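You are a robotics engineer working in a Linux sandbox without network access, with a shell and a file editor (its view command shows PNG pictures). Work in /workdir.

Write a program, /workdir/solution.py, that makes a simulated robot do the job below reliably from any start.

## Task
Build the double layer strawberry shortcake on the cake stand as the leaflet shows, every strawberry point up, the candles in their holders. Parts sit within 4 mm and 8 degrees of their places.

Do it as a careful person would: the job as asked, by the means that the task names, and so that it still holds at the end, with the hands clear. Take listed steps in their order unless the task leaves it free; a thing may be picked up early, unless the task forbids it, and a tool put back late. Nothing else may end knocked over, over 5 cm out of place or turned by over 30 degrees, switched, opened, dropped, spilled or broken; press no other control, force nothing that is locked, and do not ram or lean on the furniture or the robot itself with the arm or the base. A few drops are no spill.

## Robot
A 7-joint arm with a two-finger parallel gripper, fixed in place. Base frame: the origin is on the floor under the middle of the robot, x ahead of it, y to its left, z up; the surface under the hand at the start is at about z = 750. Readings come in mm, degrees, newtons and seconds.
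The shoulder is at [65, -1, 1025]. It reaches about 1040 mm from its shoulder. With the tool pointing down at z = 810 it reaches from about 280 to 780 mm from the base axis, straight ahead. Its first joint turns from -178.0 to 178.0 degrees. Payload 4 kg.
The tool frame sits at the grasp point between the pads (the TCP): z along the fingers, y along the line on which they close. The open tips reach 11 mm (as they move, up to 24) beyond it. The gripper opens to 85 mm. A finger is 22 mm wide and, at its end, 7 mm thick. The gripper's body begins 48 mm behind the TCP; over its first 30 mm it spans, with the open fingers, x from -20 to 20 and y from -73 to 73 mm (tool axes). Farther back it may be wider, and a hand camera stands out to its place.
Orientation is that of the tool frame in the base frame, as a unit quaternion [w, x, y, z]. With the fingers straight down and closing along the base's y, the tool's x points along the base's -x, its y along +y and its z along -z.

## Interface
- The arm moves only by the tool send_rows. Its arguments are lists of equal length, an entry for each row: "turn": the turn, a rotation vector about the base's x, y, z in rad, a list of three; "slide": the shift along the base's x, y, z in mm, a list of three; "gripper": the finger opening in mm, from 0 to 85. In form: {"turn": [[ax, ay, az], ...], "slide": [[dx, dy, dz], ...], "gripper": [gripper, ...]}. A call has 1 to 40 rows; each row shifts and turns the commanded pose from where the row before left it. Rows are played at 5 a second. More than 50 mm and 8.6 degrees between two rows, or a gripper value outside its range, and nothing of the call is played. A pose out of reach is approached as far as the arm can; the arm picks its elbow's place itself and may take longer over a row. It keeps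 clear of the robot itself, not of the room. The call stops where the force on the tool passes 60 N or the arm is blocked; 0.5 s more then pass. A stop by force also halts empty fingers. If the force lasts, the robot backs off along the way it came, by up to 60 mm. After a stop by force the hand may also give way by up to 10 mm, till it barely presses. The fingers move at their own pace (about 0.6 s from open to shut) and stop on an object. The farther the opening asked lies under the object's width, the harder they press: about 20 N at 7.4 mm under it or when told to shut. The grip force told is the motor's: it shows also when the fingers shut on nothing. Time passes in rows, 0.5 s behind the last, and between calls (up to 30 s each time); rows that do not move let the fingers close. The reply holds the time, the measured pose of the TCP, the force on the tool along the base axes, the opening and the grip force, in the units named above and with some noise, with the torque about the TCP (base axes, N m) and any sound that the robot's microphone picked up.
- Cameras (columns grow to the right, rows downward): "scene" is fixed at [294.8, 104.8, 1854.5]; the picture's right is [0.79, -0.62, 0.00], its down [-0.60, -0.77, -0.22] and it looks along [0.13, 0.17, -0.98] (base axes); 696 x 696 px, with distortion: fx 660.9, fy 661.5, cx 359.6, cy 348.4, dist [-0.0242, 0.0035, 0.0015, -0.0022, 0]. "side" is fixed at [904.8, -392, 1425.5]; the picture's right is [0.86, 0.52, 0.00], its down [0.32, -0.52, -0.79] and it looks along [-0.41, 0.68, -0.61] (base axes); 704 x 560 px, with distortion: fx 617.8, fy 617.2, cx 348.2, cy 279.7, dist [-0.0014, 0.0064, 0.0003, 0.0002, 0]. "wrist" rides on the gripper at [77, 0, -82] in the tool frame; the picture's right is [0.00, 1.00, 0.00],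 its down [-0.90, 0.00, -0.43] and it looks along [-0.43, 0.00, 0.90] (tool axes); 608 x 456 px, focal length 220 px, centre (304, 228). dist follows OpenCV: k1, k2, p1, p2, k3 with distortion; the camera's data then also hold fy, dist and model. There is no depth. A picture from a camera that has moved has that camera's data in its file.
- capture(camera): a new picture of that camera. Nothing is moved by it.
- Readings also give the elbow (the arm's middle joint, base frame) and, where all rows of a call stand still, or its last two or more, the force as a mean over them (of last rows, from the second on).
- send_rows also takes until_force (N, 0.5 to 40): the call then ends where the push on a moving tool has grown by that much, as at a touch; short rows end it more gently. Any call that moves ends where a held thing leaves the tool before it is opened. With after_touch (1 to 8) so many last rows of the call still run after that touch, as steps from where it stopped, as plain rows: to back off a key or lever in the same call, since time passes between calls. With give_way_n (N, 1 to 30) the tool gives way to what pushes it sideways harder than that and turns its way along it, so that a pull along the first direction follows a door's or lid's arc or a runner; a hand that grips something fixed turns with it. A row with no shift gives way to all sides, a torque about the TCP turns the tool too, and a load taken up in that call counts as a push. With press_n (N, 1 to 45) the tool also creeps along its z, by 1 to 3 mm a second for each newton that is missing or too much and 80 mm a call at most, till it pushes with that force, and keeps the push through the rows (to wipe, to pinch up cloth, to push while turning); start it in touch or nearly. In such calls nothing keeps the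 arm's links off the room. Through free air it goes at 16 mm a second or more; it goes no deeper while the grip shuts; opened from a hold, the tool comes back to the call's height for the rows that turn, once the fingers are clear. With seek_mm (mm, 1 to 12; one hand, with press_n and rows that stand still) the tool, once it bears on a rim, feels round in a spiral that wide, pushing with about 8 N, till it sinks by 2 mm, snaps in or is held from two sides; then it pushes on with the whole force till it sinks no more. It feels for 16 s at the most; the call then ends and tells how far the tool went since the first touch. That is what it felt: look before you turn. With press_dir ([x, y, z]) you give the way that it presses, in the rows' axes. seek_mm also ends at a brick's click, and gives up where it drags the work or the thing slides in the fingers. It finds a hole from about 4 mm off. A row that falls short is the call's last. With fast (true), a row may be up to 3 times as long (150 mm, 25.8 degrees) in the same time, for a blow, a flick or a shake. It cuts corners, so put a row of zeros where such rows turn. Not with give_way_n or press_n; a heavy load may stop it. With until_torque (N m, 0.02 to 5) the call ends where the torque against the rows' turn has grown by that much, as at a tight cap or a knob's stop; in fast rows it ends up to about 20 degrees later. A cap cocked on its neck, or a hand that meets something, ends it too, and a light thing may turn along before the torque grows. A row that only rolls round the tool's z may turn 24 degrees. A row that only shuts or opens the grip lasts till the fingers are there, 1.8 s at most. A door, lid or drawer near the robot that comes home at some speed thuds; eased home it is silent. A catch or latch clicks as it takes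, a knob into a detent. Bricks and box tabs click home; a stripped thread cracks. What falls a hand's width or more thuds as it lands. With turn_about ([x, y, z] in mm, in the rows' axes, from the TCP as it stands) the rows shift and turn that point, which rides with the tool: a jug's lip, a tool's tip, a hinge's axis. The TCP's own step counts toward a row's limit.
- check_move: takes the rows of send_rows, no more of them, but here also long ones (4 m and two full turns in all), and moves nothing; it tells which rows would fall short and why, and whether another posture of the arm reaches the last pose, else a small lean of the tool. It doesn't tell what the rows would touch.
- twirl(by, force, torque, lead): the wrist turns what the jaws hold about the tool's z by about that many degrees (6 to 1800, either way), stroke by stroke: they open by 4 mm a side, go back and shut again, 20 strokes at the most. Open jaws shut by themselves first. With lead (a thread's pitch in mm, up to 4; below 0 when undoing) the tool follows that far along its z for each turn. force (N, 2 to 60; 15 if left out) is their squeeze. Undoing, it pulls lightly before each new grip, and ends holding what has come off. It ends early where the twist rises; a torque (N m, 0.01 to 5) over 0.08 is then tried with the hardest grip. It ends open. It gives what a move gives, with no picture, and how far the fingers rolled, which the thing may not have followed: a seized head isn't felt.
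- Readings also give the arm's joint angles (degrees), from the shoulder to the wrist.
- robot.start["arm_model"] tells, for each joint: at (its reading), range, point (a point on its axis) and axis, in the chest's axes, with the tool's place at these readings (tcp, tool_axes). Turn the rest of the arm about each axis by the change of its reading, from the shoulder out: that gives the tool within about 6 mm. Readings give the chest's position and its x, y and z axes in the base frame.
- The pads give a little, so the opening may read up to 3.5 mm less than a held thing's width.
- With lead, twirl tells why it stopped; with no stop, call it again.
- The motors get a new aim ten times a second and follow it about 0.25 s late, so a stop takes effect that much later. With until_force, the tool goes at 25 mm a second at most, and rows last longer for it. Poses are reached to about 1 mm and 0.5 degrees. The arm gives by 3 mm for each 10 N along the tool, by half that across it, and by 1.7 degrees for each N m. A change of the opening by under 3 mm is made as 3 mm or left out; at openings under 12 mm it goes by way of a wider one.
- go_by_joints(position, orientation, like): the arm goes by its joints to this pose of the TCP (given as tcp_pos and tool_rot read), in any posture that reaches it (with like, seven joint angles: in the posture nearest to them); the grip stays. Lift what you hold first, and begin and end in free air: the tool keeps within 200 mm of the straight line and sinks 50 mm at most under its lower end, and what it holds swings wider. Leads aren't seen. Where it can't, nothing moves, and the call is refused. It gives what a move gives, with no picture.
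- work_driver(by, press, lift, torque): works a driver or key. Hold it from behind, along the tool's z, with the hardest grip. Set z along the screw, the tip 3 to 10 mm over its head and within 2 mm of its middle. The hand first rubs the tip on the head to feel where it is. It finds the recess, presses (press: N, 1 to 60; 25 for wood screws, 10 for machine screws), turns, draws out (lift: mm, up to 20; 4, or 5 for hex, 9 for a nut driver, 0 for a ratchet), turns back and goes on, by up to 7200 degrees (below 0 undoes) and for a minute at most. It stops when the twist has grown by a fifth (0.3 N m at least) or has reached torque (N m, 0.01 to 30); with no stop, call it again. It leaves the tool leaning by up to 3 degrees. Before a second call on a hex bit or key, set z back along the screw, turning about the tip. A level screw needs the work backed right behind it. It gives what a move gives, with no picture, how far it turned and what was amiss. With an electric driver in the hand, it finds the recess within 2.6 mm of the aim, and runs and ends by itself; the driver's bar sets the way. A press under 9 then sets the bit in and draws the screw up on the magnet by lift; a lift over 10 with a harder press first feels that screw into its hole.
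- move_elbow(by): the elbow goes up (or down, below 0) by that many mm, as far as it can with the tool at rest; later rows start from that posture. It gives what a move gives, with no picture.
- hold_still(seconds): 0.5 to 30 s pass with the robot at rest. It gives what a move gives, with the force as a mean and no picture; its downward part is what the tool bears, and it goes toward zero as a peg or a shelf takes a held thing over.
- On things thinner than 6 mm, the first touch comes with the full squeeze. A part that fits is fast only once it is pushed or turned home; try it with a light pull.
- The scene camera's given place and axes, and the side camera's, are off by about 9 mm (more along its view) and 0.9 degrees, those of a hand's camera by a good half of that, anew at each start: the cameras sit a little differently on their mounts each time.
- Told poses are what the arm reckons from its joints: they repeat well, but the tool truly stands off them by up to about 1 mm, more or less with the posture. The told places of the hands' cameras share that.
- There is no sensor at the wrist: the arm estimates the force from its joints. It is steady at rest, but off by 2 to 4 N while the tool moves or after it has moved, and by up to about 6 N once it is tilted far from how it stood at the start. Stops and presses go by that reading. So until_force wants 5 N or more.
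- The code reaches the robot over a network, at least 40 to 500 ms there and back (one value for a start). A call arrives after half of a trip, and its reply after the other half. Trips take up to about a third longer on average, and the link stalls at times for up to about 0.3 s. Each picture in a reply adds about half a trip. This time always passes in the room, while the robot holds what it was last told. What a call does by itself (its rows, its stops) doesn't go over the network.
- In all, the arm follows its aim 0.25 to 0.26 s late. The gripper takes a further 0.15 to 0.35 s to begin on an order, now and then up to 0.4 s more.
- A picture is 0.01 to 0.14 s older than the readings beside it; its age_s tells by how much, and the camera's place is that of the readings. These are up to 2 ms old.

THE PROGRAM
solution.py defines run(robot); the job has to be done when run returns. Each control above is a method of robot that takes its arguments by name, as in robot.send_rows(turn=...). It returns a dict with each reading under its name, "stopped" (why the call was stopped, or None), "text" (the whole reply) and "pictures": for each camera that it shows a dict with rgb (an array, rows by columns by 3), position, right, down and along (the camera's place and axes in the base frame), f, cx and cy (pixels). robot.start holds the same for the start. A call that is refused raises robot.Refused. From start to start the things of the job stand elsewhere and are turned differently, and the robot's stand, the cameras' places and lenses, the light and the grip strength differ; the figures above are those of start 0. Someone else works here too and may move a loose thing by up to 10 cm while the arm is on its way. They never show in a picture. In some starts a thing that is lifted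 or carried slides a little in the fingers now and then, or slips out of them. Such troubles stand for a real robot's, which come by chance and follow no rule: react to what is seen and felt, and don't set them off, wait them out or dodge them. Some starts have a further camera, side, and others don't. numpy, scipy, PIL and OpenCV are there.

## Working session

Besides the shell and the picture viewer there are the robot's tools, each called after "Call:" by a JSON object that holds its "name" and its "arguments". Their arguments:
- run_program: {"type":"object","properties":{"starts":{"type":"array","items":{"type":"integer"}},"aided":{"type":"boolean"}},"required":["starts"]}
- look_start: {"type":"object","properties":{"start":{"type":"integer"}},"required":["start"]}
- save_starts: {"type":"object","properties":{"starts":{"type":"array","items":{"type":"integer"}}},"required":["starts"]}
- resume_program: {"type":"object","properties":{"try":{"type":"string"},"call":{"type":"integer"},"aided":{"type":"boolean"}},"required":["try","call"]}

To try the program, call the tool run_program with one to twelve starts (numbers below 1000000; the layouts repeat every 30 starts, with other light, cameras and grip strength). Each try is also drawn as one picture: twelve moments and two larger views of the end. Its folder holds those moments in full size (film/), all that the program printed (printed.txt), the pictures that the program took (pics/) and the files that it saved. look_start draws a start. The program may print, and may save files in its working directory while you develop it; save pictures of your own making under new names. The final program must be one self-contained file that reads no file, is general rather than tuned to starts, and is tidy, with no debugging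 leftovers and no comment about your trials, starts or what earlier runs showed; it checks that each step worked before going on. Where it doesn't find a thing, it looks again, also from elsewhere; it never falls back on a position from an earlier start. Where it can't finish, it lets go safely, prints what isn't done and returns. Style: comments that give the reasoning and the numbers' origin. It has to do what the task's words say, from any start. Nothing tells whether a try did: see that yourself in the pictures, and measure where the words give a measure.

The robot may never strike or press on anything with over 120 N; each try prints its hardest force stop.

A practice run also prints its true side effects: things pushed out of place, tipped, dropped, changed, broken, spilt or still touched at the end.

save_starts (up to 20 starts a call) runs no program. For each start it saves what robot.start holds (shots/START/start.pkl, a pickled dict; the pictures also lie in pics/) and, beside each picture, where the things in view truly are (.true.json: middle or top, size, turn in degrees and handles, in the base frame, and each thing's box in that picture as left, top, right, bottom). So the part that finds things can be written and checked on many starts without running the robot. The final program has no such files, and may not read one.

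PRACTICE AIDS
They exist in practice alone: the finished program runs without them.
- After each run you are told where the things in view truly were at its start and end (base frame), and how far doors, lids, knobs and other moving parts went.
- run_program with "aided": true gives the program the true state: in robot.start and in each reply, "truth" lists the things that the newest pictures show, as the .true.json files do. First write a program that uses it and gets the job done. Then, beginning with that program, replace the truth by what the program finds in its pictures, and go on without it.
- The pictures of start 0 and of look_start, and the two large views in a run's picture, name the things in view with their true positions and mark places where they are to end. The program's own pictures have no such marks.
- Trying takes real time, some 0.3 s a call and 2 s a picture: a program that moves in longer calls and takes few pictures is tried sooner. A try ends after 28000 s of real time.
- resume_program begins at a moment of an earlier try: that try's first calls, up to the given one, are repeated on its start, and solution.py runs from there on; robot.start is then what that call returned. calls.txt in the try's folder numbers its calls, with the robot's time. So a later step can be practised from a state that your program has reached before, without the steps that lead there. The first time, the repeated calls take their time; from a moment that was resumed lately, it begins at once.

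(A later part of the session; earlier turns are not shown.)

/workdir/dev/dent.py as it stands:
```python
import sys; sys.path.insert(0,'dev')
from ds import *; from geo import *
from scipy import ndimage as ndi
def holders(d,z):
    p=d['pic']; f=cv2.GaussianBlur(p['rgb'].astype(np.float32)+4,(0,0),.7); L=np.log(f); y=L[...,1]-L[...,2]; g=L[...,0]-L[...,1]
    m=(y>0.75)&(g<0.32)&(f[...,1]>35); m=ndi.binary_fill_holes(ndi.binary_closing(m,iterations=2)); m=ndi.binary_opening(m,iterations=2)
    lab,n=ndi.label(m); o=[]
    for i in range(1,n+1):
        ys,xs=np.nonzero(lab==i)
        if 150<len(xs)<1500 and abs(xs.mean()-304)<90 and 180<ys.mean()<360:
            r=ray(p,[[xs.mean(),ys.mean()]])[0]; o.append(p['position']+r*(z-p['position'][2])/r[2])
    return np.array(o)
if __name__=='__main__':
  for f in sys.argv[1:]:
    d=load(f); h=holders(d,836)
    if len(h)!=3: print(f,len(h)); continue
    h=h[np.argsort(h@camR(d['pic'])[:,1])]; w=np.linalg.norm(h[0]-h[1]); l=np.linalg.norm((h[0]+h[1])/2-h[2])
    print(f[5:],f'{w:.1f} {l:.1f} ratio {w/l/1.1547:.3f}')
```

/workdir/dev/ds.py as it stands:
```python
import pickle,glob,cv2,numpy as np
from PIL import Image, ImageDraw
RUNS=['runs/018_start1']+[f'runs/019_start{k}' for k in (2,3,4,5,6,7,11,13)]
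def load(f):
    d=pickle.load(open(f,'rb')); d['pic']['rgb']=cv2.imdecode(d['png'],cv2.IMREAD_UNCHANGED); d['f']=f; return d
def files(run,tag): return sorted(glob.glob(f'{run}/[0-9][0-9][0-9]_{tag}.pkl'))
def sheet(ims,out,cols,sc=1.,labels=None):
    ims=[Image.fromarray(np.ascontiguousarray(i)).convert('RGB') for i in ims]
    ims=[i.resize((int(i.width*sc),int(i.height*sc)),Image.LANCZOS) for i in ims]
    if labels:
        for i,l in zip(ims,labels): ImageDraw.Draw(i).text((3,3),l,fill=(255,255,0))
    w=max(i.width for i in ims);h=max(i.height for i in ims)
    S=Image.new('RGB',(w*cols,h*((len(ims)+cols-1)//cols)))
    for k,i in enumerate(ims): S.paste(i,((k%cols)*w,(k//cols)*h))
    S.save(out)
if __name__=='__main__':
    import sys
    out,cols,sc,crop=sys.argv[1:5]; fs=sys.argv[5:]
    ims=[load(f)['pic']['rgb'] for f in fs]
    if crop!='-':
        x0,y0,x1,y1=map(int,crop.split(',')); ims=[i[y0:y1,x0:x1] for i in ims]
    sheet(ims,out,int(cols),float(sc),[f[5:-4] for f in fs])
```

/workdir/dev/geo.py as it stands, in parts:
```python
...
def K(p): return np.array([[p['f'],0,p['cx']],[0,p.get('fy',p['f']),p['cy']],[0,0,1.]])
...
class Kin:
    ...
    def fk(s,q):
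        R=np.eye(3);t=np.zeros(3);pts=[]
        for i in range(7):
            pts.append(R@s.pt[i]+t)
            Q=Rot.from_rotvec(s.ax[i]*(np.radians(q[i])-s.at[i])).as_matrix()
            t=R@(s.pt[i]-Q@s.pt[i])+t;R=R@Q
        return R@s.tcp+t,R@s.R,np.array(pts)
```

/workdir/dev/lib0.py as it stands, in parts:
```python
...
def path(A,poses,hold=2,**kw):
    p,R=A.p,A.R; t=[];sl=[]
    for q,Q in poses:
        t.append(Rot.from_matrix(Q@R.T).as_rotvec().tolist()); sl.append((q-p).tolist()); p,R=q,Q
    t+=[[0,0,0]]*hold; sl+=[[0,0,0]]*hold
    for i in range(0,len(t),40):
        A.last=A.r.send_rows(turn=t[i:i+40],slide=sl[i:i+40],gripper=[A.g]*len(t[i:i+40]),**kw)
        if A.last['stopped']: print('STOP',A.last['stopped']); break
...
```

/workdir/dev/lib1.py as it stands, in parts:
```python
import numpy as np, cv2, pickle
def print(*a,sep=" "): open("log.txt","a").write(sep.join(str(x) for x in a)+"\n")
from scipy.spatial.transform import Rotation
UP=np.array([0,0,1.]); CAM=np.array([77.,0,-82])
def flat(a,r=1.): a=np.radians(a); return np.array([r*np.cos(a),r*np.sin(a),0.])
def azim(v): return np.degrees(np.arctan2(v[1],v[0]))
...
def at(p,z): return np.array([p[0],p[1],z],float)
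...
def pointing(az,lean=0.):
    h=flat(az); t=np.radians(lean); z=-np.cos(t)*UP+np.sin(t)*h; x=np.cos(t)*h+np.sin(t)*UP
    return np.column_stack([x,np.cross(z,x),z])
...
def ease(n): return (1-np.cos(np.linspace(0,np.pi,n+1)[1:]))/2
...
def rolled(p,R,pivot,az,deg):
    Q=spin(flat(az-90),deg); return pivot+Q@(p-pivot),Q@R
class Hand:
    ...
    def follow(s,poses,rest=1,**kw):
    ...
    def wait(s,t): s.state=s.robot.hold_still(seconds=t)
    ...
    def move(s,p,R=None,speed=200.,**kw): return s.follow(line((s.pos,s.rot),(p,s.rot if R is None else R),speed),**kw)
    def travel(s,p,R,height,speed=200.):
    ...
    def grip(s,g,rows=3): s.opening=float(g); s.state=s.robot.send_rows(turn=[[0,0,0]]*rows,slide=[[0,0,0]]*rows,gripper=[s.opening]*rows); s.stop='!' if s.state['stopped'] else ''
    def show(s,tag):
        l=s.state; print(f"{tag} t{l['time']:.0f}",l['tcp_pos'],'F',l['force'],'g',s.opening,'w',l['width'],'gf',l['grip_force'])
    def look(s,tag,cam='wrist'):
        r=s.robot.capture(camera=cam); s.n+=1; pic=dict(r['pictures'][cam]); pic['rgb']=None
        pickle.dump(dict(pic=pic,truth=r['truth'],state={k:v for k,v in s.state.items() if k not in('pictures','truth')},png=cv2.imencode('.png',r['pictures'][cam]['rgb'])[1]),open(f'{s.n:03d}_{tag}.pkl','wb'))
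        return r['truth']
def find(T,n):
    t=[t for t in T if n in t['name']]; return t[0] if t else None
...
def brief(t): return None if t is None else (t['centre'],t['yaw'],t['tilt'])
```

View /workdir/view/a.png

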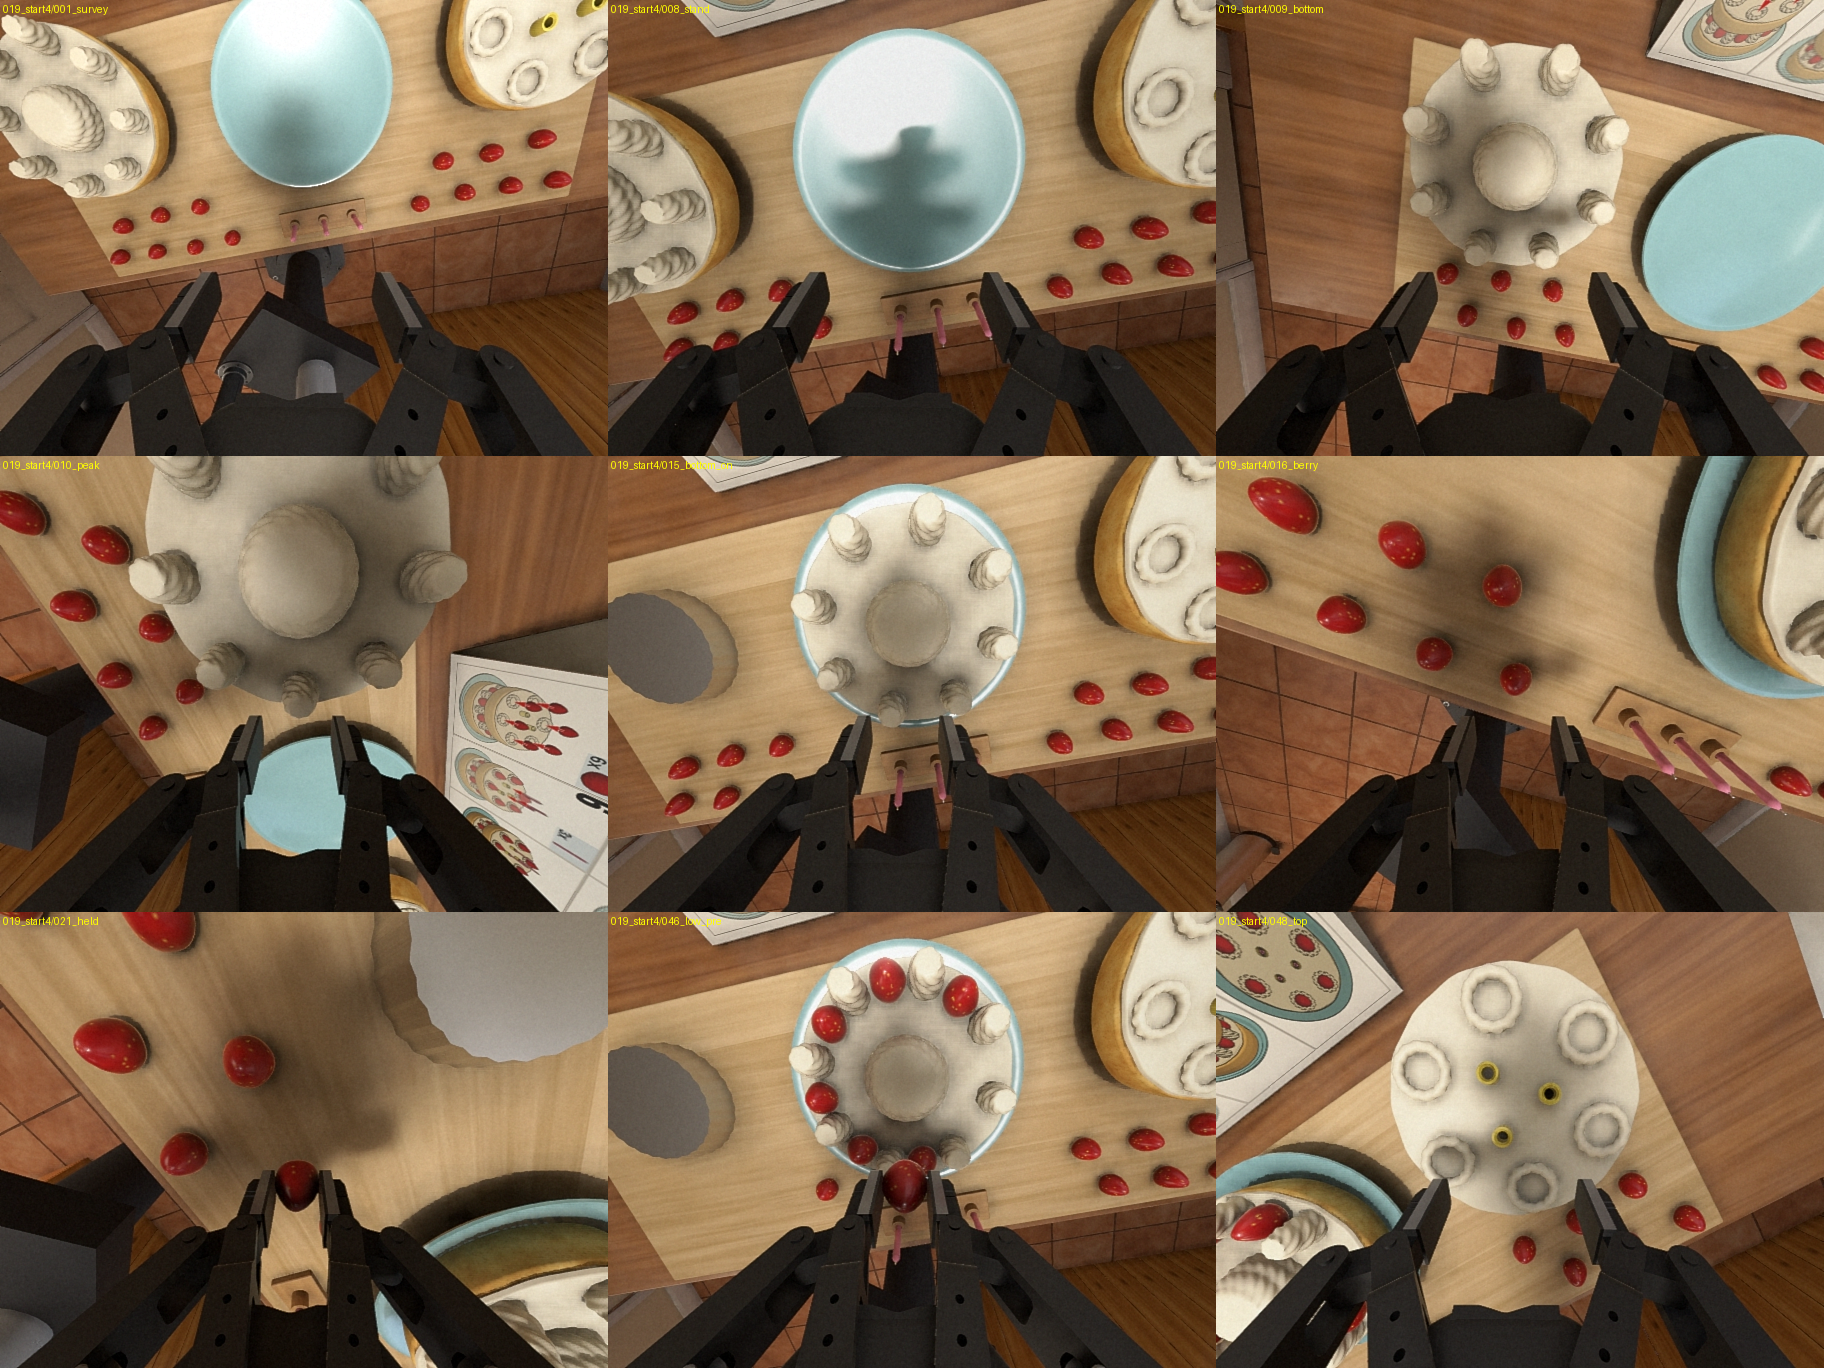

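```bash
cd /workdir && for r in runs/018_start1 runs/019_start{2,3,4,5,6,7,11,13}; do echo == $r; cat $r/log.txt $r/printed.txt 2>/dev/null | grep -E "^berry|MOVED|NOT SEEN" | awk '{ if ($0 ~ /MOVED|NOT/) print NR": "$0; else { n++; match($0,/err \[[^]]*\]/); e=substr($0,RSTART+5,RLENGTH-6); split(e,a," "); if (a[1]*a[1]+a[2]*a[2]+a[3]*a[3]>12) print "#"n" "$0 } }'; done; cat dev/dent3.py
```

```text
== runs/018_start1
14: BERRY NOT SEEN [679.76450199  -8.35238047 777.        ]
#14 berry (24.7, 0.1) inhand [-23. -22.  92.] F 0.4 0.0 err [-51.6  50.9   1. ] 0
== runs/019_start2
14: BERRY NOT SEEN [677.55666539 -17.74270221 777.        ]
#14 berry (26.0, 5.4) inhand [-23. -22.  91.] F 1.4 5.2 err [68.2 21.2  1. ] 0
== runs/019_start3
6: MOVED 37.69615364994153 ([226.0, 483.0, 777.0], -172.0, 0)
7: MOVED 43.32435804486894 ([240.0, 442.0, 777.0], -168.0, 0)
16: BERRY NOT SEEN [685.59292911 -35.22243815 777.        ]
#14 berry (26.5, 4.4) inhand [-24. -21.  91.] F 3.2 4.5 err [ 16.2  -5.8 -70. ] 0
== runs/019_start4
#1 berry (25.2, 0.1) inhand [-105. -106.  141.] F 1.0 0.2 err [   0.3 -177.3  -62. ] 0
#12 berry (25.6, 0.0) inhand [ 59.  69. 106.] F -0.4 0.0 err [ -3.1   2.1 -70. ] 0
14: MOVED 72.72076379225521 ([633.0, 15.0, 777.0], 111.0, 0)
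#14 berry (24.8, 0.1) inhand [-24. -24.  92.] F 0.5 0.1 err [68.6 19.5  2. ] 7
== runs/019_start5
14: BERRY NOT SEEN [677.59292911 -21.22243815 777.        ]
#14 berry (26.4, 3.1) inhand [-23. -23.  92.] F 0.6 3.1 err [68.4 19.9  1. ] 0
== runs/019_start6
#9 berry (24.8, 0.0) inhand [-39.  15. 161.] F 0.8 0.2 err [  1.5  -4.8 -70. ] 0
14: MOVED 278.8545424837198 ([551.0, 209.0, 777.0], -43.0, 0)
== runs/019_start7
#9 berry (24.9, 0.2) inhand [-41.  19. 161.] F 0.0 0.0 err [  3.2  -3.  -70. ] 0
14: MOVED 254.44968695891978 ([675.0, 199.0, 777.0], -31.0, 0)
== runs/019_start11
#9 berry (26.8, 7.2) inhand [ 1.  0. 17.] F 0.0 7.2 err [-78.   -5.1 -69. ] 115
#10 berry (26.8, 5.4) inhand [ 1. -0. 18.] F 2.8 5.6 err [-69.7 -47.1 -67. ] 92
#11 berry (26.0, 6.8) inhand [ 0.  0. 18.] F 1.3 6.4 err [-27.7 -42.  -65. ] 7
#12 berry (26.8, 5.8) inhand [ 0.  1. 17.] F 1.4 6.5 err [ -0.   -3.9 -63. ] 22
#13 berry (26.4, 4.0) inhand [-1.  0. 19.] F 2.7 4.4 err [  1.7   4.1 -63. ] 20
14: BERRY NOT SEEN [685.59292911 -35.22243815 777.        ]
#14 berry (26.8, 4.3) inhand [-32.  19. 156.] F 1.0 5.0 err [-16.3  32.  -69. ] 115
== runs/019_start13
#9 berry (27.0, 5.4) inhand [-0.  1. 18.] F -1.0 5.4 err [  15.8  -17.3 -106. ] 84
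#10 berry (27.4, 5.3) inhand [ 0. -0. 17.] F -1.3 4.6 err [-82.4  53.8 -70. ] 0
#11 berry (24.7, 0.2) inhand [-51. -53. 160.] F 4.4 0.6 err [-17.2  20.1 -70. ] 0
#12 berry (24.3, 0.0) inhand [-50. -54. 160.] F 5.8 0.6 err [ 20.2   5.3 -70. ] 0
#13 berry (27.0, 6.0) inhand [-0. -0. 18.] F 0.2 5.8 err [-36.6  56.2 -70. ] 0
14: MOVED 72.76709743043853 ([632.0, 14.0, 777.0], 111.0, 0)
#14 berry (25.5, 1.7) inhand [ 1. -0. 17.] F 0.5 1.7 err [  82.2   14.9 -108. ] 115
import sys; sys.path.insert(0,'dev')
from dent import *
for f in sys.argv[1:]:
    d=load(f); h=holders(d,836)
    if len(h)!=3: print(f,len(h)); continue
    t=[t for t in d['truth'] if 'top' in t['name']][0]; a=np.radians(t['yaw']+90); u=np.array([np.cos(a),np.sin(a),0])
    h=h[np.argsort(h@u)]; w=np.linalg.norm(h[0]-h[1]); l=np.linalg.norm((h[0]+h[1])/2-h[2]); print(f[-6:-4],f'{w/l/1.1547:.3f}',end=' | ')
print()
```

```bash
cd /workdir && cat > dev/t27.py <<'EOF'
def gf(H,n=3):
    v=[]
    for k in range(n): H.wait(.5); v.append(H.state['grip_force'])
    return round(float(np.mean(v)),1)
def squeeze(H,size,kg,first,want):
    g=size-first/3.6-first/kg; H.grip(g+3.2,1); H.grip(g,1); o=[f'{g:.1f}',H.wf]; H.wait(2); F=gf(H); o+=[F,H.state['width']]
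    for k in range(4):
        if F>=want: break
        t=H.state['time']
        H.state=H.robot.send_rows(turn=[[0,0,0]]*2,slide=[[0,0,.02],[0,0,-.02]],gripper=[g+3.3,g-1.05]); g-=1.05; H.opening=g
        o+=['|',f'{g:.1f}',f"dt{H.state['time']-t:.1f}",H.wf+('!' if H.state['stopped'] else '')]; H.wait(.5); o+=[H.wf]; H.wait(1.5); F=gf(H); o+=[F,H.state['width']]
    print(*o)
def run(robot):
    H=Hand(robot); T=robot.start['truth']; S=np.array(find(T,'stand')['centre']); board=762.
    R=pointing(azim(S),5); p=at(S,1000)-R@CAM-flat(azim(S),60)
    q=Rotation.from_matrix(R).as_quat(); H.state=robot.go_by_joints(position=p.tolist(),orientation=[q[3],*q[:3]],like=[azim(S),20,0,90,0,70,0])
    H.grip(0,4); print('shut',H.wf); kg=H.state['grip_force']/8; t=find(T,'top'); U=np.array(t['centre'])
    def view(tag):
        H.opening=60.; R=pointing(t['yaw']+30,14); h=at(U+flat(t['yaw']+30,5),890); H.travel(h,R,0); H.move(h,R); H.wait(5); return find(H.look(tag),'top')
    view('d0')
    for i,F in enumerate((6.,6.,7.)):
        az=t['yaw']+90; R=pointing(az,10); H.opening=26.
        p=at(U+flat(az,27+1.5),board+68+11*np.sin(np.radians(10)))-R[:,2]*24
        H.move(p+22*UP,R); H.move(p,R,speed=50); H.move(p,R); squeeze(H,14.4,kg,3.,F)
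        def rel(tag):
            t=find(H.look(tag),'top'); H.show(f"{tag} {brief(t)} {np.round((t['centre']-H.pos)@H.rot,0)}"); return t
        piv=at(U-flat(az,62),board+28); path=[(lambda a,b:(a+UP*(min(1,4*s)+10*max(0,3*s-2)**2),b))(*rolled(p,R,piv,az,48*s)) for s in ease(30)]
        H.follow(path); t=rel('rolled')
        if t['tilt']>30:
            H.wait(10); rel('waited')
            H.follow(path[::-1]+[(p+UP,R)]); t=rel('back'); H.grip(26,1); H.move(p+22*UP,R)
        else: H.grip(26,1); H.move(p+28*UP,R)
        U=np.array(t['centre']); t=view(f'd{i+1}'); U=np.array(t['centre']); print(brief(t))
EOF
cat dev/lib1.py dev/t27.py > solution.py
```

```text
(no output)
```

Call:
{"name": "run_program", "arguments": {"starts": [13,11], "aided": true}}

```text
start 13: the program ran to its end; ended at 266 s after 117 calls; force stops 0; side effects: cake upper broken; picture: runs/027_start13/film.png
truly, at the start (base frame, mm): cake stand middle [547.0, 365.0, 777.0], turned -45.0 degrees; bottom sponge layer middle [363.0, 584.0, 825.0], turned -35.0 degrees; top sponge layer middle [767.0, 181.0, 816.0], turned -35.0 degrees; hulled strawberry middle [298.0, 349.0, 777.0], turned -45.0 degrees; hulled strawberry middle [319.0, 421.0, 777.0], turned 2.0 degrees; hulled strawberry middle [244.0, 397.0, 777.0], turned 49.0 degrees; hulled strawberry middle [268.0, 471.0, 777.0], turned 96.0 degrees; hulled strawberry middle [196.0, 451.0, 777.0], turned 143.0 degrees; hulled strawberry middle [212.0, 518.0, 777.0], turned -170.0 degrees; hulled strawberry middle [148.0, 504.0, 777.0], turned -123.0 degrees; hulled strawberry middle [530.0, 114.0, 777.0], turned -76.0 degrees; hulled strawberry middle [600.0, 133.0, 777.0], turned -29.0 degrees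; hulled strawberry middle [585.0, 67.0, 777.0], turned 18.0 degrees; hulled strawberry middle [650.0, 81.0, 777.0], turned 65.0 degrees; hulled strawberry middle [633.0, 14.0, 777.0], turned 112.0 degrees; hulled strawberry middle [705.0, 34.0, 777.0], turned 159.0 degrees
truly, at the end (base frame, mm): cake stand middle [547.0, 365.0, 777.0], turned -45.0 degrees; bottom sponge layer middle [363.0, 584.0, 825.0], turned -35.0 degrees; top sponge layer middle [764.0, 178.0, 816.0], turned -35.0 degrees; hulled strawberry middle [298.0, 349.0, 777.0], turned -45.0 degrees; hulled strawberry middle [319.0, 421.0, 777.0], turned 2.0 degrees; hulled strawberry middle [244.0, 397.0, 777.0], turned 49.0 degrees; hulled strawberry middle [268.0, 471.0, 777.0], turned 96.0 degrees; hulled strawberry middle [196.0, 451.0, 777.0], turned 143.0 degrees; hulled strawberry middle [212.0, 518.0, 777.0], turned -170.0 degrees; hulled strawberry middle [148.0, 504.0, 777.0], turned -123.0 degrees; hulled strawberry middle [530.0, 114.0, 777.0], turned -76.0 degrees; hulled strawberry middle [600.0, 133.0, 777.0], turned -29.0 degrees; hulled strawberry middle [585.0, 67.0, 777.0], turned 18.0 degrees; hulled strawberry middle [650.0, 81.0, 777.0], turned 65.0 degrees; hulled strawberry middle [633.0, 14.0, 777.0], turned 112.0 degrees; hulled strawberry middle [705.0, 34.0, 777.0], turned 159.0 degrees

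start 11: the program ran to its end; ended at 294 s after 130 calls; force stops 0; side effects: cake upper broken; picture: runs/027_start11/film.png
truly, at the start (base frame, mm): cake stand middle [547.0, 365.0, 777.0], turned -45.0 degrees; bottom sponge layer middle [363.0, 584.0, 825.0], turned -35.0 degrees; top sponge layer middle [767.0, 181.0, 816.0], turned -35.0 degrees; hulled strawberry middle [298.0, 349.0, 777.0], turned -45.0 degrees; hulled strawberry middle [319.0, 421.0, 777.0], turned 2.0 degrees; hulled strawberry middle [244.0, 397.0, 777.0], turned 49.0 degrees; hulled strawberry middle [268.0, 471.0, 777.0], turned 96.0 degrees; hulled strawberry middle [197.0, 451.0, 777.0], turned 143.0 degrees; hulled strawberry middle [212.0, 518.0, 777.0], turned -170.0 degrees; hulled strawberry middle [148.0, 504.0, 777.0], turned -123.0 degrees; hulled strawberry middle [530.0, 114.0, 777.0], turned -76.0 degrees; hulled strawberry middle [600.0, 133.0, 777.0], turned -29.0 degrees; hulled strawberry middle [585.0, 67.0, 777.0], turned 18.0 degrees; hulled strawberry middle [650.0, 81.0, 777.0], turned 65.0 degrees; hulled strawberry middle [633.0, 14.0, 777.0], turned 112.0 degrees; hulled strawberry middle [705.0, 34.0, 777.0], turned 159.0 degrees
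truly, at the end (base frame, mm): cake stand middle [547.0, 365.0, 777.0], turned -45.0 degrees; bottom sponge layer middle [363.0, 584.0, 825.0], turned -35.0 degrees; top sponge layer middle [764.0, 178.0, 816.0], turned -34.0 degrees; hulled strawberry middle [298.0, 349.0, 777.0], turned -45.0 degrees; hulled strawberry middle [319.0, 421.0, 777.0], turned 2.0 degrees; hulled strawberry middle [244.0, 397.0, 777.0], turned 49.0 degrees; hulled strawberry middle [268.0, 471.0, 777.0], turned 96.0 degrees; hulled strawberry middle [196.0, 451.0, 777.0], turned 143.0 degrees; hulled strawberry middle [212.0, 518.0, 777.0], turned -170.0 degrees; hulled strawberry middle [148.0, 504.0, 777.0], turned -123.0 degrees; hulled strawberry middle [530.0, 114.0, 777.0], turned -76.0 degrees; hulled strawberry middle [600.0, 133.0, 777.0], turned -29.0 degrees; hulled strawberry middle [585.0, 67.0, 777.0], turned 18.0 degrees; hulled strawberry middle [650.0, 81.0, 777.0], turned 65.0 degrees; hulled strawberry middle [633.0, 14.0, 777.0], turned 112.0 degrees; hulled strawberry middle [705.0, 34.0, 777.0], turned 159.0 degrees
```

```bash
cd /workdir && for r in runs/027_start13 runs/027_start11; do cat $r/log.txt | cut -c1-170; python dev/dent3.py $r/*_d?.pkl; done; for r in runs/025_start13 runs/025_start5; do python dev/dent3.py $r/*_d?.pkl; done
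```

```text
shut 0.0/31.9
12.8 14.8/9.4 3.7 13.3 | 11.8 dt2.0 13.3/6.3 12.9/5.7 5.1 12.9 | 10.7 dt1.8 12.5/10.8 12.2/8.6 7.3 11.8
rolled ([744.0, 149.0, 862.0], -36.0, 49) [-32.  -1.  36.] t64 [736.6, 137.4, 908.8] F [0.8, -0.7, -3.7] g 10.714315569487981 w 11.8 gf 7.4
waited ([744.0, 149.0, 862.0], -36.0, 49) [-32.  -1.  36.] t76 [736.6, 137.5, 908.8] F [0.7, -0.7, -3.7] g 10.714315569487981 w 11.8 gf 7.2
back ([765.0, 179.0, 816.0], -36.0, 0) [-33.  -1.  36.] t83 [780.8, 200.2, 857.6] F [-2.6, -0.9, 1.7] g 10.714315569487981 w 11.8 gf 7.2
  SHORT [775.9 195.6 879.1] [769.97260948 178.47735768 890.        ] [13.9, 76.5, -13.4, 2.4, 10.7, 96.5, 25.2]
([765.0, 179.0, 816.0], -36.0, 0)
12.8 14.1/4.4 2.8 13.3 | 11.8 dt2.1 12.9/6.0 12.5/4.7 3.8 12.5 | 10.7 dt2.2 12.5/8.4 12.2/6.0 5.8 12.2 | 9.7 dt2.0 12.2/13.7 11.0/10.4 7.7 10.6
rolled ([743.0, 149.0, 863.0], -36.0, 50) [-30.  -1.  38.] t150 [733.8, 135.7, 908.9] F [-0.2, -0.3, -3.1] g 9.66431556948798 w 10.6 gf 6.9
waited ([743.0, 149.0, 863.0], -36.0, 50) [-31.  -1.  38.] t161 [734.0, 136.0, 908.9] F [-0.3, -0.3, -3.0] g 9.66431556948798 w 10.6 gf 7.3
back ([764.0, 179.0, 816.0], -36.0, 0) [-32.  -1.  36.] t169 [778.9, 198.6, 857.0] F [-1.0, 0.3, 0.4] g 9.66431556948798 w 10.6 gf 7.5
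  SHORT [775.7 193.8 881.1] [768.97260948 178.47735768 890.        ] [13.7, 76.2, -14.5, 2.7, 11.7, 96.5, 24.2]
([764.0, 179.0, 816.0], -36.0, 0)
12.8 13.7/2.0 2.3 13.7 | 11.8 dt1.6 13.3/5.9 12.5/3.3 2.9 12.5 | 10.7 dt1.1 12.9/9.7! 12.2/5.7 4.1 11.8 | 9.7 dt1.2 12.5/10.9! 11.0/8.4 7.0 10.6
rolled ([741.0, 148.0, 863.0], -36.0, 49) [-31.   0.  37.] t232 [732.4, 135.7, 908.5] F [-0.7, 0.7, -2.5] g 9.66431556948798 w 10.6 gf 6.7
waited ([741.0, 148.0, 863.0], -36.0, 49) [-31.  -0.  37.] t244 [732.6, 135.9, 908.7] F [-0.8, 0.6, -2.7] g 9.66431556948798 w 10.6 gf 7.2
back ([764.0, 178.0, 816.0], -35.0, 0) [-32.   0.  37.] t251 [778.5, 198.7, 857.6] F [-1.7, 1.1, -0.7] g 9.66431556948798 w 11.0 gf 6.9
  SHORT [774.5 193.4 880.1] [768.98097349 177.56422129 890.        ] [13.8, 76.7, -14.9, 1.6, 12.2, 97.3, 24.1]
([764.0, 178.0, 816.0], -35.0, 0)
d0 0.988 | d1 0.919 | d2 0.860 | d3 0.859 | 
shut 0.0/33.4
12.8 14.1/10.2 2.4 13.2 | 11.8 dt2.1 12.1/4.5 12.8/6.5 2.5 12.1 | 10.7 dt2.0 12.3/10.5 11.7/6.5 6.0 11.2
rolled ([744.0, 148.0, 862.0], -35.0, 49) [-33.   0.  36.] t65 [736.2, 137.2, 908.8] F [-0.4, 2.2, -5.0] g 10.748103792415169 w 11.2 gf 5.7
waited ([744.0, 148.0, 862.0], -35.0, 49) [-33.   0.  36.] t76 [736.2, 137.2, 908.9] F [-0.4, 2.2, -4.9] g 10.748103792415169 w 11.2 gf 5.9
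  STOP stopped in row 22: the held thing left the to 11.2 6.0
back ([765.0, 179.0, 816.0], -35.0, 0) [-34.  -0.  37.] t84 [780.6, 200.8, 858.7] F [-3.5, -1.8, 3.4] g 10.748103792415169 w 11.2 gf 6.1
  SHORT [776.4 194.6 880.1] [769.98097349 178.56422129 890.        ] [13.6, 76.4, -13.7, 2.4, 10.6, 96.5, 25.5]
([765.0, 179.0, 816.0], -35.0, 0)
12.8 13.6/1.7 1.9 13.6 | 11.8 dt4.3 11.7/1.1! 12.1/2.3 2.1 12.1 | 10.7 dt2.4 11.2/2.1 11.2/2.1 2.0 11.2 | 9.7 dt2.0 10.3/7.2 10.3/4.8 4.4 9.9 | 8.6 dt1.9 9.7/25.1 9.7/7.7
rolled ([743.0, 147.0, 863.0], -35.0, 51) [-31.  -0.  36.] t165 [734.8, 135.1, 908.3] F [-1.1, 0.7, -5.0] g 8.648103792415167 w 9.7 gf 7.5
waited ([743.0, 147.0, 864.0], -35.0, 51) [-30.  -0.  36.] t176 [734.9, 135.0, 908.2] F [-1.0, 0.7, -5.1] g 8.648103792415167 w 9.7 gf 7.7
back ([765.0, 179.0, 816.0], -34.0, 0) [-31.   0.  36.] t184 [778.7, 199.2, 857.0] F [0.1, 0.4, -0.2] g 8.648103792415167 w 9.7 gf 7.5
  SHORT [775.7 193.6 879.8] [769.98782025 178.65121763 890.        ] [13.6, 76.2, -13.5, 2.8, 10.7, 96.4, 25.8]
([765.0, 179.0, 816.0], -34.0, 0)
12.8 12.3/0.2 0.1 12.3 | 11.8 dt1.8 12.1/1.5 12.1/1.5 1.8 12.1 | 10.7 dt2.2 14.3/0.0 11.2/2.2 2.3 11.2 | 9.7 dt2.2 10.8/5.6 10.3/4.7 3.9 9.9 | 8.6 dt1.2 10.8/7.3! 9.2/12.
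rolled ([743.0, 147.0, 863.0], -35.0, 50) [-32.  -0.  36.] t260 [735.4, 135.7, 909.0] F [-2.2, -0.3, -5.3] g 8.648103792415167 w 8.8 gf 11.8
waited ([743.0, 147.0, 863.0], -35.0, 50) [-32.  -0.  36.] t272 [735.4, 135.7, 909.1] F [-2.3, -0.2, -5.3] g 8.648103792415167 w 8.8 gf 11.2
back ([764.0, 178.0, 816.0], -34.0, 0) [-32.  -1.  36.] t280 [778.6, 198.1, 857.1] F [0.0, -1.2, -2.9] g 8.648103792415167 w 8.8 gf 11.6
  SHORT [774.7 193.6 879.7] [768.98782025 177.65121763 890.        ] [13.6, 76.5, -15.1, 2.2, 12.0, 96.9, 26.5]
([764.0, 178.0, 816.0], -34.0, 0)
d0 0.977 | d1 0.859 | d2 0.751 | d3 0.711 | 
d0 0.986 | d1 0.988 | d2 0.987 | d3 0.945 | d4 0.913 | 
d0 0.981 | d1 0.987 | d2 0.987 | d3 0.978 | d4 0.970 | 
```

```bash
cd /workdir && cat > dev/dent4.py <<'EOF'
import sys; sys.path.insert(0,'dev')
from dent import *
for f in sys.argv[1:]:
    d=load(f); h=holders(d,836)
    if len(h)!=3: print(f,len(h)); continue
    t=[t for t in d['truth'] if 'top' in t['name']][0]; a=np.radians(t['yaw']+90+120*np.arange(3)); m=27*np.c_[np.cos(a),np.sin(a)]
    h=h[:,:2]-h[:,:2].mean(0); h=h[[np.argmax(h@x) for x in m]]; A=np.linalg.lstsq(m,h,rcond=None)[0]; u,s,vt=np.linalg.svd(A)
    print(f[-6:-4],f"{s[1]/s[0]:.3f}@{(np.degrees(np.arctan2(u[1,1],u[0,1]))-t['yaw'])%180:.0f}",end=' | ')
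print()
EOF
python dev/dent4.py runs/027_start13/*_d?.pkl
cat > dev/t28.py <<'EOF'
def gf(H,n=3):
    v=[]
    for k in range(n): H.wait(.5); v.append(H.state['grip_force'])
    return round(float(np.mean(v)),1)
def run(robot):
    H=Hand(robot); T=robot.start['truth']; S=np.array(find(T,'stand')['centre']); board=762.
    R=pointing(azim(S),5); p=at(S,1000)-R@CAM-flat(azim(S),60)
    q=Rotation.from_matrix(R).as_quat(); H.state=robot.go_by_joints(position=p.tolist(),orientation=[q[3],*q[:3]],like=[azim(S),20,0,90,0,70,0])
    H.grip(0,4); print('shut',H.wf); kg=H.state['grip_force']/8; t=find(T,'top'); U=np.array(t['centre'])
    def view(tag):
        H.opening=60.; R=pointing(t['yaw']+45,16); h=at(U+flat(t['yaw']+45,5),890); H.travel(h,R,0); H.move(h,R); H.wait(5); return find(H.look(tag),'top')
    view('d0')
    for i,(F,dl,phi) in enumerate(((2.5,6,34),(2.5,0,42),(3.5,3,38),(4.2,0,42))):
        az=t['yaw']-30; R=pointing(az+90,8); H.opening=26.; g=14.4-F/3.6-F/kg
        tip=at(U+flat(az,27),board+68+11*np.sin(np.radians(8))); p=tip-R[:,2]*24
        H.move(p+20*UP,R); H.move(p,R,speed=50); H.move(p,R); H.grip(g+3.2,1); H.grip(g,1); o=[f'{g:.1f}',H.wf]; H.wait(.5); o+=[H.wf]; H.wait(2); o+=[gf(H),H.state['width']]
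        if dl:
            H.follow([rolled(p,R,tip+flat(az,10),az,-dl*s) for s in ease(10)]); o+=['pried',H.wf,gf(H),H.state['width']]; p,R=H.aim
        print('TRIAL',F,dl,phi,*o)
        def rel(tag):
            t=find(H.look(tag),'top'); H.show(f"{tag} {brief(t)} {np.round((t['centre']-H.pos)@H.rot,0)}"); return t
        rel('pinched')
        piv=at(U-flat(az,62),board+28); path=[(lambda a,b:(a+UP*(min(1,4*s)+10*max(0,3*s-2)**2),b))(*rolled(p,R,piv,az,phi*s)) for s in ease(30)]
        H.follow(path); t=rel('rolled')
        if t['tilt']>20:
            H.wait(10); rel('waited')
            H.follow(path[::-1]+[(p+UP,R)]); t=rel('back'); H.grip(26,1); H.move(p+20*UP,R)
        else: H.grip(26,1); H.move(H.pos+15*UP)
        U=np.array(t['centre']); t=view(f'd{i+1}'); U=np.array(t['centre']); print(brief(t))
EOF
cat dev/lib1.py dev/t28.py > solution.py
```

```text
d0 0.966@35 | d1 0.914@10 | d2 0.858@5 | d3 0.856@6 | 
```

Call:
{"name": "run_program", "arguments": {"starts": [11], "aided": true}}

```text
start 11: the program ran to its end; ended at 187 s after 94 calls; force stops 0; side effects: cake upper broken; picture: runs/028_start11/film.png
truly, at the start (base frame, mm): cake stand middle [547.0, 365.0, 777.0], turned -45.0 degrees; bottom sponge layer middle [363.0, 584.0, 825.0], turned -35.0 degrees; top sponge layer middle [767.0, 181.0, 816.0], turned -35.0 degrees; hulled strawberry middle [298.0, 349.0, 777.0], turned -45.0 degrees; hulled strawberry middle [319.0, 421.0, 777.0], turned 2.0 degrees; hulled strawberry middle [244.0, 397.0, 777.0], turned 49.0 degrees; hulled strawberry middle [268.0, 471.0, 777.0], turned 96.0 degrees; hulled strawberry middle [197.0, 451.0, 777.0], turned 143.0 degrees; hulled strawberry middle [212.0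, 518.0, 777.0], turned -170.0 degrees; hulled strawberry middle [148.0, 504.0, 777.0], turned -123.0 degrees; hulled strawberry middle [530.0, 114.0, 777.0], turned -76.0 degrees; hulled strawberry middle [600.0, 133.0, 777.0], turned -29.0 degrees; hulled strawberry middle [585.0, 67.0, 777.0], turned 18.0 degrees; hulled strawberry middle [650.0, 81.0, 777.0], turned 65.0 degrees; hulled strawberry middle [633.0, 14.0, 777.0], turned 112.0 degrees; hulled strawberry middle [705.0, 34.0, 777.0], turned 159.0 degrees
truly, at the end (base frame, mm): cake stand middle [547.0, 365.0, 777.0], turned -45.0 degrees; bottom sponge layer middle [363.0, 584.0, 825.0], turned -35.0 degrees; top sponge layer middle [757.0, 205.0, 816.0], turned -50.0 degrees; hulled strawberry middle [298.0, 349.0, 777.0], turned -45.0 degrees; hulled strawberry middle [319.0, 421.0, 777.0], turned 2.0 degrees; hulled strawberry middle [244.0, 397.0, 777.0], turned 49.0 degrees; hulled strawberry middle [268.0, 471.0, 777.0], turned 96.0 degrees; hulled strawberry middle [196.0, 451.0, 777.0], turned 143.0 degrees; hulled strawberry middle [212.0, 518.0, 777.0], turned -170.0 degrees; hulled strawberry middle [148.0, 504.0, 777.0], turned -123.0 degrees; hulled strawberry middle [530.0, 114.0, 777.0], turned -76.0 degrees; hulled strawberry middle [600.0, 133.0, 777.0], turned -29.0 degrees; hulled strawberry middle [585.0, 67.0, 777.0], turned 18.0 degrees; hulled strawberry middle [650.0, 81.0, 777.0], turned 65.0 degrees; hulled strawberry middle [633.0, 14.0, 777.0], turned 112.0 degrees; hulled strawberry middle [705.0, 34.0, 777.0], turned 159.0 degrees
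```

```bash
cd /workdir && for r in runs/028_start11; do cat $r/log.txt | sed 's/ g [0-9.]* w/ w/' | cut -c1-170; python dev/dent4.py $r/*_d?.pkl; done
```

```text
shut 0.0/33.4
TRIAL 2.5 6 34 13.1 14.3/6.3 13.6/4.4 2.6 13.2 pried 13.6/3.6 3.3 13.6
pinched ([767.0, 181.0, 817.0], -35.0, 1) [ -2. -26.  42.] t44 [776.4, 152.3, 856.0] F [-0.7, 0.6, 0.7] w 13.6 gf 2.6
  STOP stopped in row 9: the held thing left the too 13.6 3.3
rolled ([765.0, 188.0, 816.0], -42.0, 0) [ -8. -28.  88.] t54 [754.0, 201.3, 907.5] F [-2.0, -0.8, 2.1] w 12.8 gf 0.0
  SHORT [758.3 196.  910.8] [769.99314767 188.26167978 890.        ] [18.6, 72.6, -4.8, 5.3, 12.5, 99.2, -0.1]
([765.0, 188.0, 816.0], -42.0, 0)
TRIAL 2.5 0 42 13.1 14.3/7.1 13.6/4.5 2.5 13.2
pinched ([765.0, 188.0, 816.0], -42.0, 0) [ -3. -27.  40.] t84 [770.4, 161.5, 855.8] F [-0.4, 0.5, 2.1] w 13.2 gf 2.5
  STOP stopped in row 16: the held thing left the to 13.6 3.3
rolled ([757.0, 203.0, 816.0], -51.0, 0) [-11. -46.  85.] t92 [749.1, 224.5, 910.0] F [-2.1, -0.6, 4.1] w 12.8 gf 0.0
  SHORT [750.7 219.3 916.7] [761.97260948 202.47735768 890.        ] [28.0, 75.3, 6.2, 2.5, 19.4, 101.3, -7.9]
([757.0, 203.0, 816.0], -51.0, 0)
  STOP stopped in row 1: the held thing left the too 13.2 2.3
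TRIAL 3.5 3 38 12.6 14.1/12.6 13.2/5.5 2.3 13.2 pried 13.2/3.3 1.9 13.2
pinched ([757.0, 203.0, 817.0], -52.0, 1) [ -2. -26.  40.] t131 [758.0, 174.5, 855.8] F [1.2, -0.5, 0.5] w 13.2 gf 1.9
  SHORT [748.7 224.4 899.3] [748.79216444 233.47045333 908.40984345] [30.8, 77.9, 10.6, 2.3, 21.1, 101.1, -13.5]
rolled ([756.0, 203.0, 816.0], -52.0, 0) [ -8. -22.  83.] t137 [748.7, 224.4, 899.3] F [-1.7, 0.3, 3.1] w 12.3 gf 0.1
([756.0, 203.0, 816.0], -52.0, 0)
TRIAL 4.2 0 42 12.2 12.8/5.9 22.0/0.0 2.2 12.8
pinched ([756.0, 203.0, 817.0], -52.0, 0) [ -2. -27.  38.] t167 [756.4, 175.8, 855.3] F [-0.7, 0.7, 1.7] w 12.8 gf 2.2
  STOP stopped in row 1: the held thing left the too 13.2 2.4
  SHORT [747.8 221.  893.5] [747.18769962 241.70277532 909.07800264] [31.3, 78.5, 18.0, 2.6, 15.1, 101.1, -14.2]
rolled ([757.0, 205.0, 816.0], -50.0, 0) [ -4. -26.  75.] t173 [747.8, 221.0, 893.5] F [-1.3, -0.3, 3.5] w 12.3 gf 0.1
([757.0, 205.0, 816.0], -50.0, 0)
d0 0.954@33 | d1 0.956@36 | d2 0.966@37 | d3 0.936@159 | d4 0.912@155 | 
```

```bash
cd /workdir && cat > dev/reach.py <<'EOF'
import sys; sys.path.insert(0,'dev')
from geo import *
exec(open('dev/lib1.py').read().replace('def print','def print_'))
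st=pickle.load(open('shots/0/start.pkl','rb')); m=st['arm_model']; K=Kin(m)
np.set_printoptions(precision=1,suppress=True,linewidth=150)
print(m['range']); p,R,pts=K.fk([0,0,0,0,0,0,0]); print(p,pts,R)
from scipy.optimize import least_squares
def ik(p,R,q0=None):
    q0=np.array([azim(p),40,0,70,0,70,0]) if q0 is None else q0
    def f(q):
        a,A,_=K.fk(q); return np.r_[a-p,300*Rotation.from_matrix(A@R.T).as_rotvec(),q[2]*.01]
    s=least_squares(f,q0,bounds=([-178,-130,-178,0,-178,-130,-360],[178,130,178,160,178,130,360])); return s.x,np.linalg.norm(s.fun[:6])
if __name__=='__main__':
    import json
    for k in range(20):
        T=json.load(open(f'shots/{k}/pics/000_scene.true.json'))['things']; t=find(T,'top'); print(k,t['centre'],round(np.hypot(*t['centre'][:2])),t['yaw'],end=' | ')
    print()
    U=np.array([767,181,0.]); az=-65
    for lean in (8,12,16,20):
        R=pointing(az+90,lean); tip=at(U+flat(az,27),832); p=tip-R[:,2]*24; o=[]
        a=rolled(p,R,tip,az,-15); piv=at(U-flat(az,62),790); b=rolled(*a,piv,az,28)
        for P,Q in ((p+20*UP,R),a,b,(b[0]+30*UP,b[1]),(b[0]+100*UP,b[1])):
            q,e=ik(P,Q); o.append(f'{q[3]:.0f}/{e:.0f}')
        print(lean,o)
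EOF
python dev/reach.py
```

```text
[[-175.0, 175.0], [-126.0, 126.0], [-175.0, 175.0], [2.0, 145.0], [-175.0, 175.0], [-117.0, 117.0], [-175.0, 175.0]]
[  60.     1.3 2069.4] [[  60.     0.   896.3]
 [  60.1   -5.4 1024.7]
 [  60.   -11.7 1235.1]
 [  60.    -5.3 1445.5]
 [  60.     1.  1653.9]
 [  60.     1.2 1759.9]
 [  60.     1.3 1927.4]] [[-1. -0. -0.]
 [-0. -1.  0.]
 [-0.  0.  1.]]
0 [767.0, 181.0, 816.0] 788 -35.0 | 1 [763.0, 181.0, 816.0] 784 -35.0 | 2 [753.0, 198.0, 816.0] 779 -34.0 | 3 [767.0, 181.0, 816.0] 788 -35.0 | 4 [767.0, 181.0, 816.0] 788 -35.0 | 5 [758.0, 195.0, 816.0] 783 -35.0 | 6 [767.0, 181.0, 816.0] 788 -35.0 | 7 [788.0, 163.0, 816.0] 805 -35.0 | 8 [755.0, 192.0, 816.0] 779 -35.0 | 9 [754.0, 192.0, 816.0] 778 -35.0 | 10 [775.0, 170.0, 816.0] 793 -35.0 | 11 [767.0, 181.0, 816.0] 788 -35.0 | 12 [767.0, 181.0, 816.0] 788 -35.0 | 13 [767.0, 181.0, 816.0] 788 -35.0 | 14 [765.0, 187.0, 816.0] 788 -35.0 | 15 [758.0, 186.0, 816.0] 780 -36.0 | 16 [767.0, 181.0, 816.0] 788 -35.0 | 17 [767.0, 181.0, 816.0] 788 -35.0 | 18 [767.0, 181.0, 816.0] 788 -35.0 | 19 [767.0, 181.0, 816.0] 788 -35.0 | 
8 ['32/0', '18/0', '39/0', '35/0', '20/0']
12 ['43/0', '34/0', '49/0', '46/0', '35/0']
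16 ['52/0', '45/0', '57/0', '55/0', '46/0']
20 ['60/0', '53/0', '64/0', '62/0', '54/0']
```

```bash
cd /workdir && cat > dev/t29.py <<'EOF'
def gf(H,n=3):
    v=[]
    for k in range(n): H.wait(.5); v.append(H.state['grip_force'])
    return round(float(np.mean(v)),1)
def run(robot):
    H=Hand(robot); T=robot.start['truth']; S=np.array(find(T,'stand')['centre']); board=762.
    R=pointing(azim(S),5); p=at(S,1000)-R@CAM-flat(azim(S),60)
    q=Rotation.from_matrix(R).as_quat(); H.state=robot.go_by_joints(position=p.tolist(),orientation=[q[3],*q[:3]],like=[azim(S),20,0,90,0,70,0])
    H.grip(0,4); print('shut',H.wf); kg=H.state['grip_force']/8; t=find(T,'top'); U=np.array(t['centre'])
    def view(tag):
        H.opening=60.; R=pointing(t['yaw']+45,18); h=at(U+flat(t['yaw']+45,5),890); H.travel(h,R,0); H.move(h,R); H.wait(5); return find(H.look(tag),'top')
    view('d0')
    for i,(F,want,phi) in enumerate(((2.2,5.,28),(2.2,5.,22),(2.2,4.5,34))):
        az=t['yaw']-30; R=pointing(az+90,14); H.opening=26.; g=14.4-F/3.6-F/kg
        tip=at(U+flat(az,27)+flat(az+90,3),board+68+11*np.sin(np.radians(14))); p=tip-R[:,2]*24
        H.move(p+20*UP,R); H.move(p,R,speed=50); H.move(p,R); H.grip(g,1); o=[f'{g:.1f}',H.wf]; H.wait(.5); o+=[H.wf]; H.wait(2); o+=[gf(H),H.state['width']]
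        print('TRIAL',F,want,phi,*o); dl=0; p0,R0=p,R
        def rel(tag):
            t=find(H.look(tag),'top'); H.show(f"{tag} {brief(t)} {np.round((t['centre']-H.pos)@H.rot,0)}"); return t
        while dl<24:
            step=8 if dl==0 else 4
            H.follow([rolled(p0,R0,tip+flat(az,12),az,-dl-step*s) for s in ease(8)]); dl+=step; a=H.wf; N=gf(H); p,R=H.aim; rel(f'pried{dl} {a} {N}'.replace('/','_'))
            if N>want: break
        piv=at(U-flat(az,62),board+28); path=[(lambda a,b:(a+UP*(min(1,4*s)+8*max(0,3*s-2)**2),b))(*rolled(p,R,piv,az,phi*s)) for s in ease(24)]
        H.follow(path[:12]); rel('half'); H.follow(path[12:]); t=rel('rolled')
        if t['tilt']>12:
            H.wait(10); rel('waited')
            H.follow(path[::-1]+[(p+UP,R)]); t=rel('back'); H.move(p0+UP,R0,speed=20); H.grip(26,1); H.move(p0+20*UP,R0)
        else: H.grip(26,1); H.move(H.pos+15*UP)
        U=np.array(t['centre']); t=view(f'd{i+1}'); U=np.array(t['centre']); print(brief(t))
EOF
cat dev/lib1.py dev/t29.py > solution.py
```

```text
(no output)
```

Call:
{"name": "run_program", "arguments": {"starts": [11], "aided": true}}

```text
start 11: the program ran to its end; ended at 242 s after 140 calls; force stops 0; side effects: cake upper broken; picture: runs/029_start11/film.png
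truly, at the start (base frame, mm): cake stand middle [547.0, 365.0, 777.0], turned -45.0 degrees; bottom sponge layer middle [363.0, 584.0, 825.0], turned -35.0 degrees; top sponge layer middle [767.0, 181.0, 816.0], turned -35.0 degrees; hulled strawberry middle [298.0, 349.0, 777.0], turned -45.0 degrees; hulled strawberry middle [319.0, 421.0, 777.0], turned 2.0 degrees; hulled strawberry middle [244.0, 397.0, 777.0], turned 49.0 degrees; hulled strawberry middle [268.0, 471.0, 777.0], turned 96.0 degrees; hulled strawberry middle [197.0, 451.0, 777.0], turned 143.0 degrees; hulled strawberry middle [212.0, 518.0, 777.0], turned -170.0 degrees; hulled strawberry middle [148.0, 504.0, 777.0], turned -123.0 degrees; hulled strawberry middle [530.0, 114.0, 777.0], turned -76.0 degrees; hulled strawberry middle [600.0, 133.0, 777.0], turned -29.0 degrees; hulled strawberry middle [585.0, 67.0, 777.0], turned 18.0 degrees; hulled strawberry middle [650.0, 81.0, 777.0], turned 65.0 degrees; hulled strawberry middle [633.0, 14.0, 777.0], turned 112.0 degrees; hulled strawberry middle [705.0, 34.0, 777.0], turned 159.0 degrees
truly, at the end (base frame, mm): cake stand middle [547.0, 365.0, 777.0], turned -45.0 degrees; bottom sponge layer middle [363.0, 584.0, 825.0], turned -35.0 degrees; top sponge layer middle [770.0, 193.0, 816.0], turned -47.0 degrees; hulled strawberry middle [298.0, 349.0, 777.0], turned -45.0 degrees; hulled strawberry middle [319.0, 421.0, 777.0], turned 2.0 degrees; hulled strawberry middle [244.0, 397.0, 777.0], turned 49.0 degrees; hulled strawberry middle [267.0, 471.0, 777.0], turned 96.0 degrees; hulled strawberry middle [196.0, 451.0, 777.0], turned 143.0 degrees; hulled strawberry middle [212.0, 518.0, 777.0], turned -170.0 degrees; hulled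 strawberry middle [148.0, 504.0, 777.0], turned -123.0 degrees; hulled strawberry middle [530.0, 114.0, 777.0], turned -76.0 degrees; hulled strawberry middle [600.0, 133.0, 777.0], turned -29.0 degrees; hulled strawberry middle [585.0, 67.0, 777.0], turned 18.0 degrees; hulled strawberry middle [650.0, 81.0, 777.0], turned 65.0 degrees; hulled strawberry middle [633.0, 14.0, 777.0], turned 112.0 degrees; hulled strawberry middle [705.0, 34.0, 777.0], turned 159.0 degrees
```

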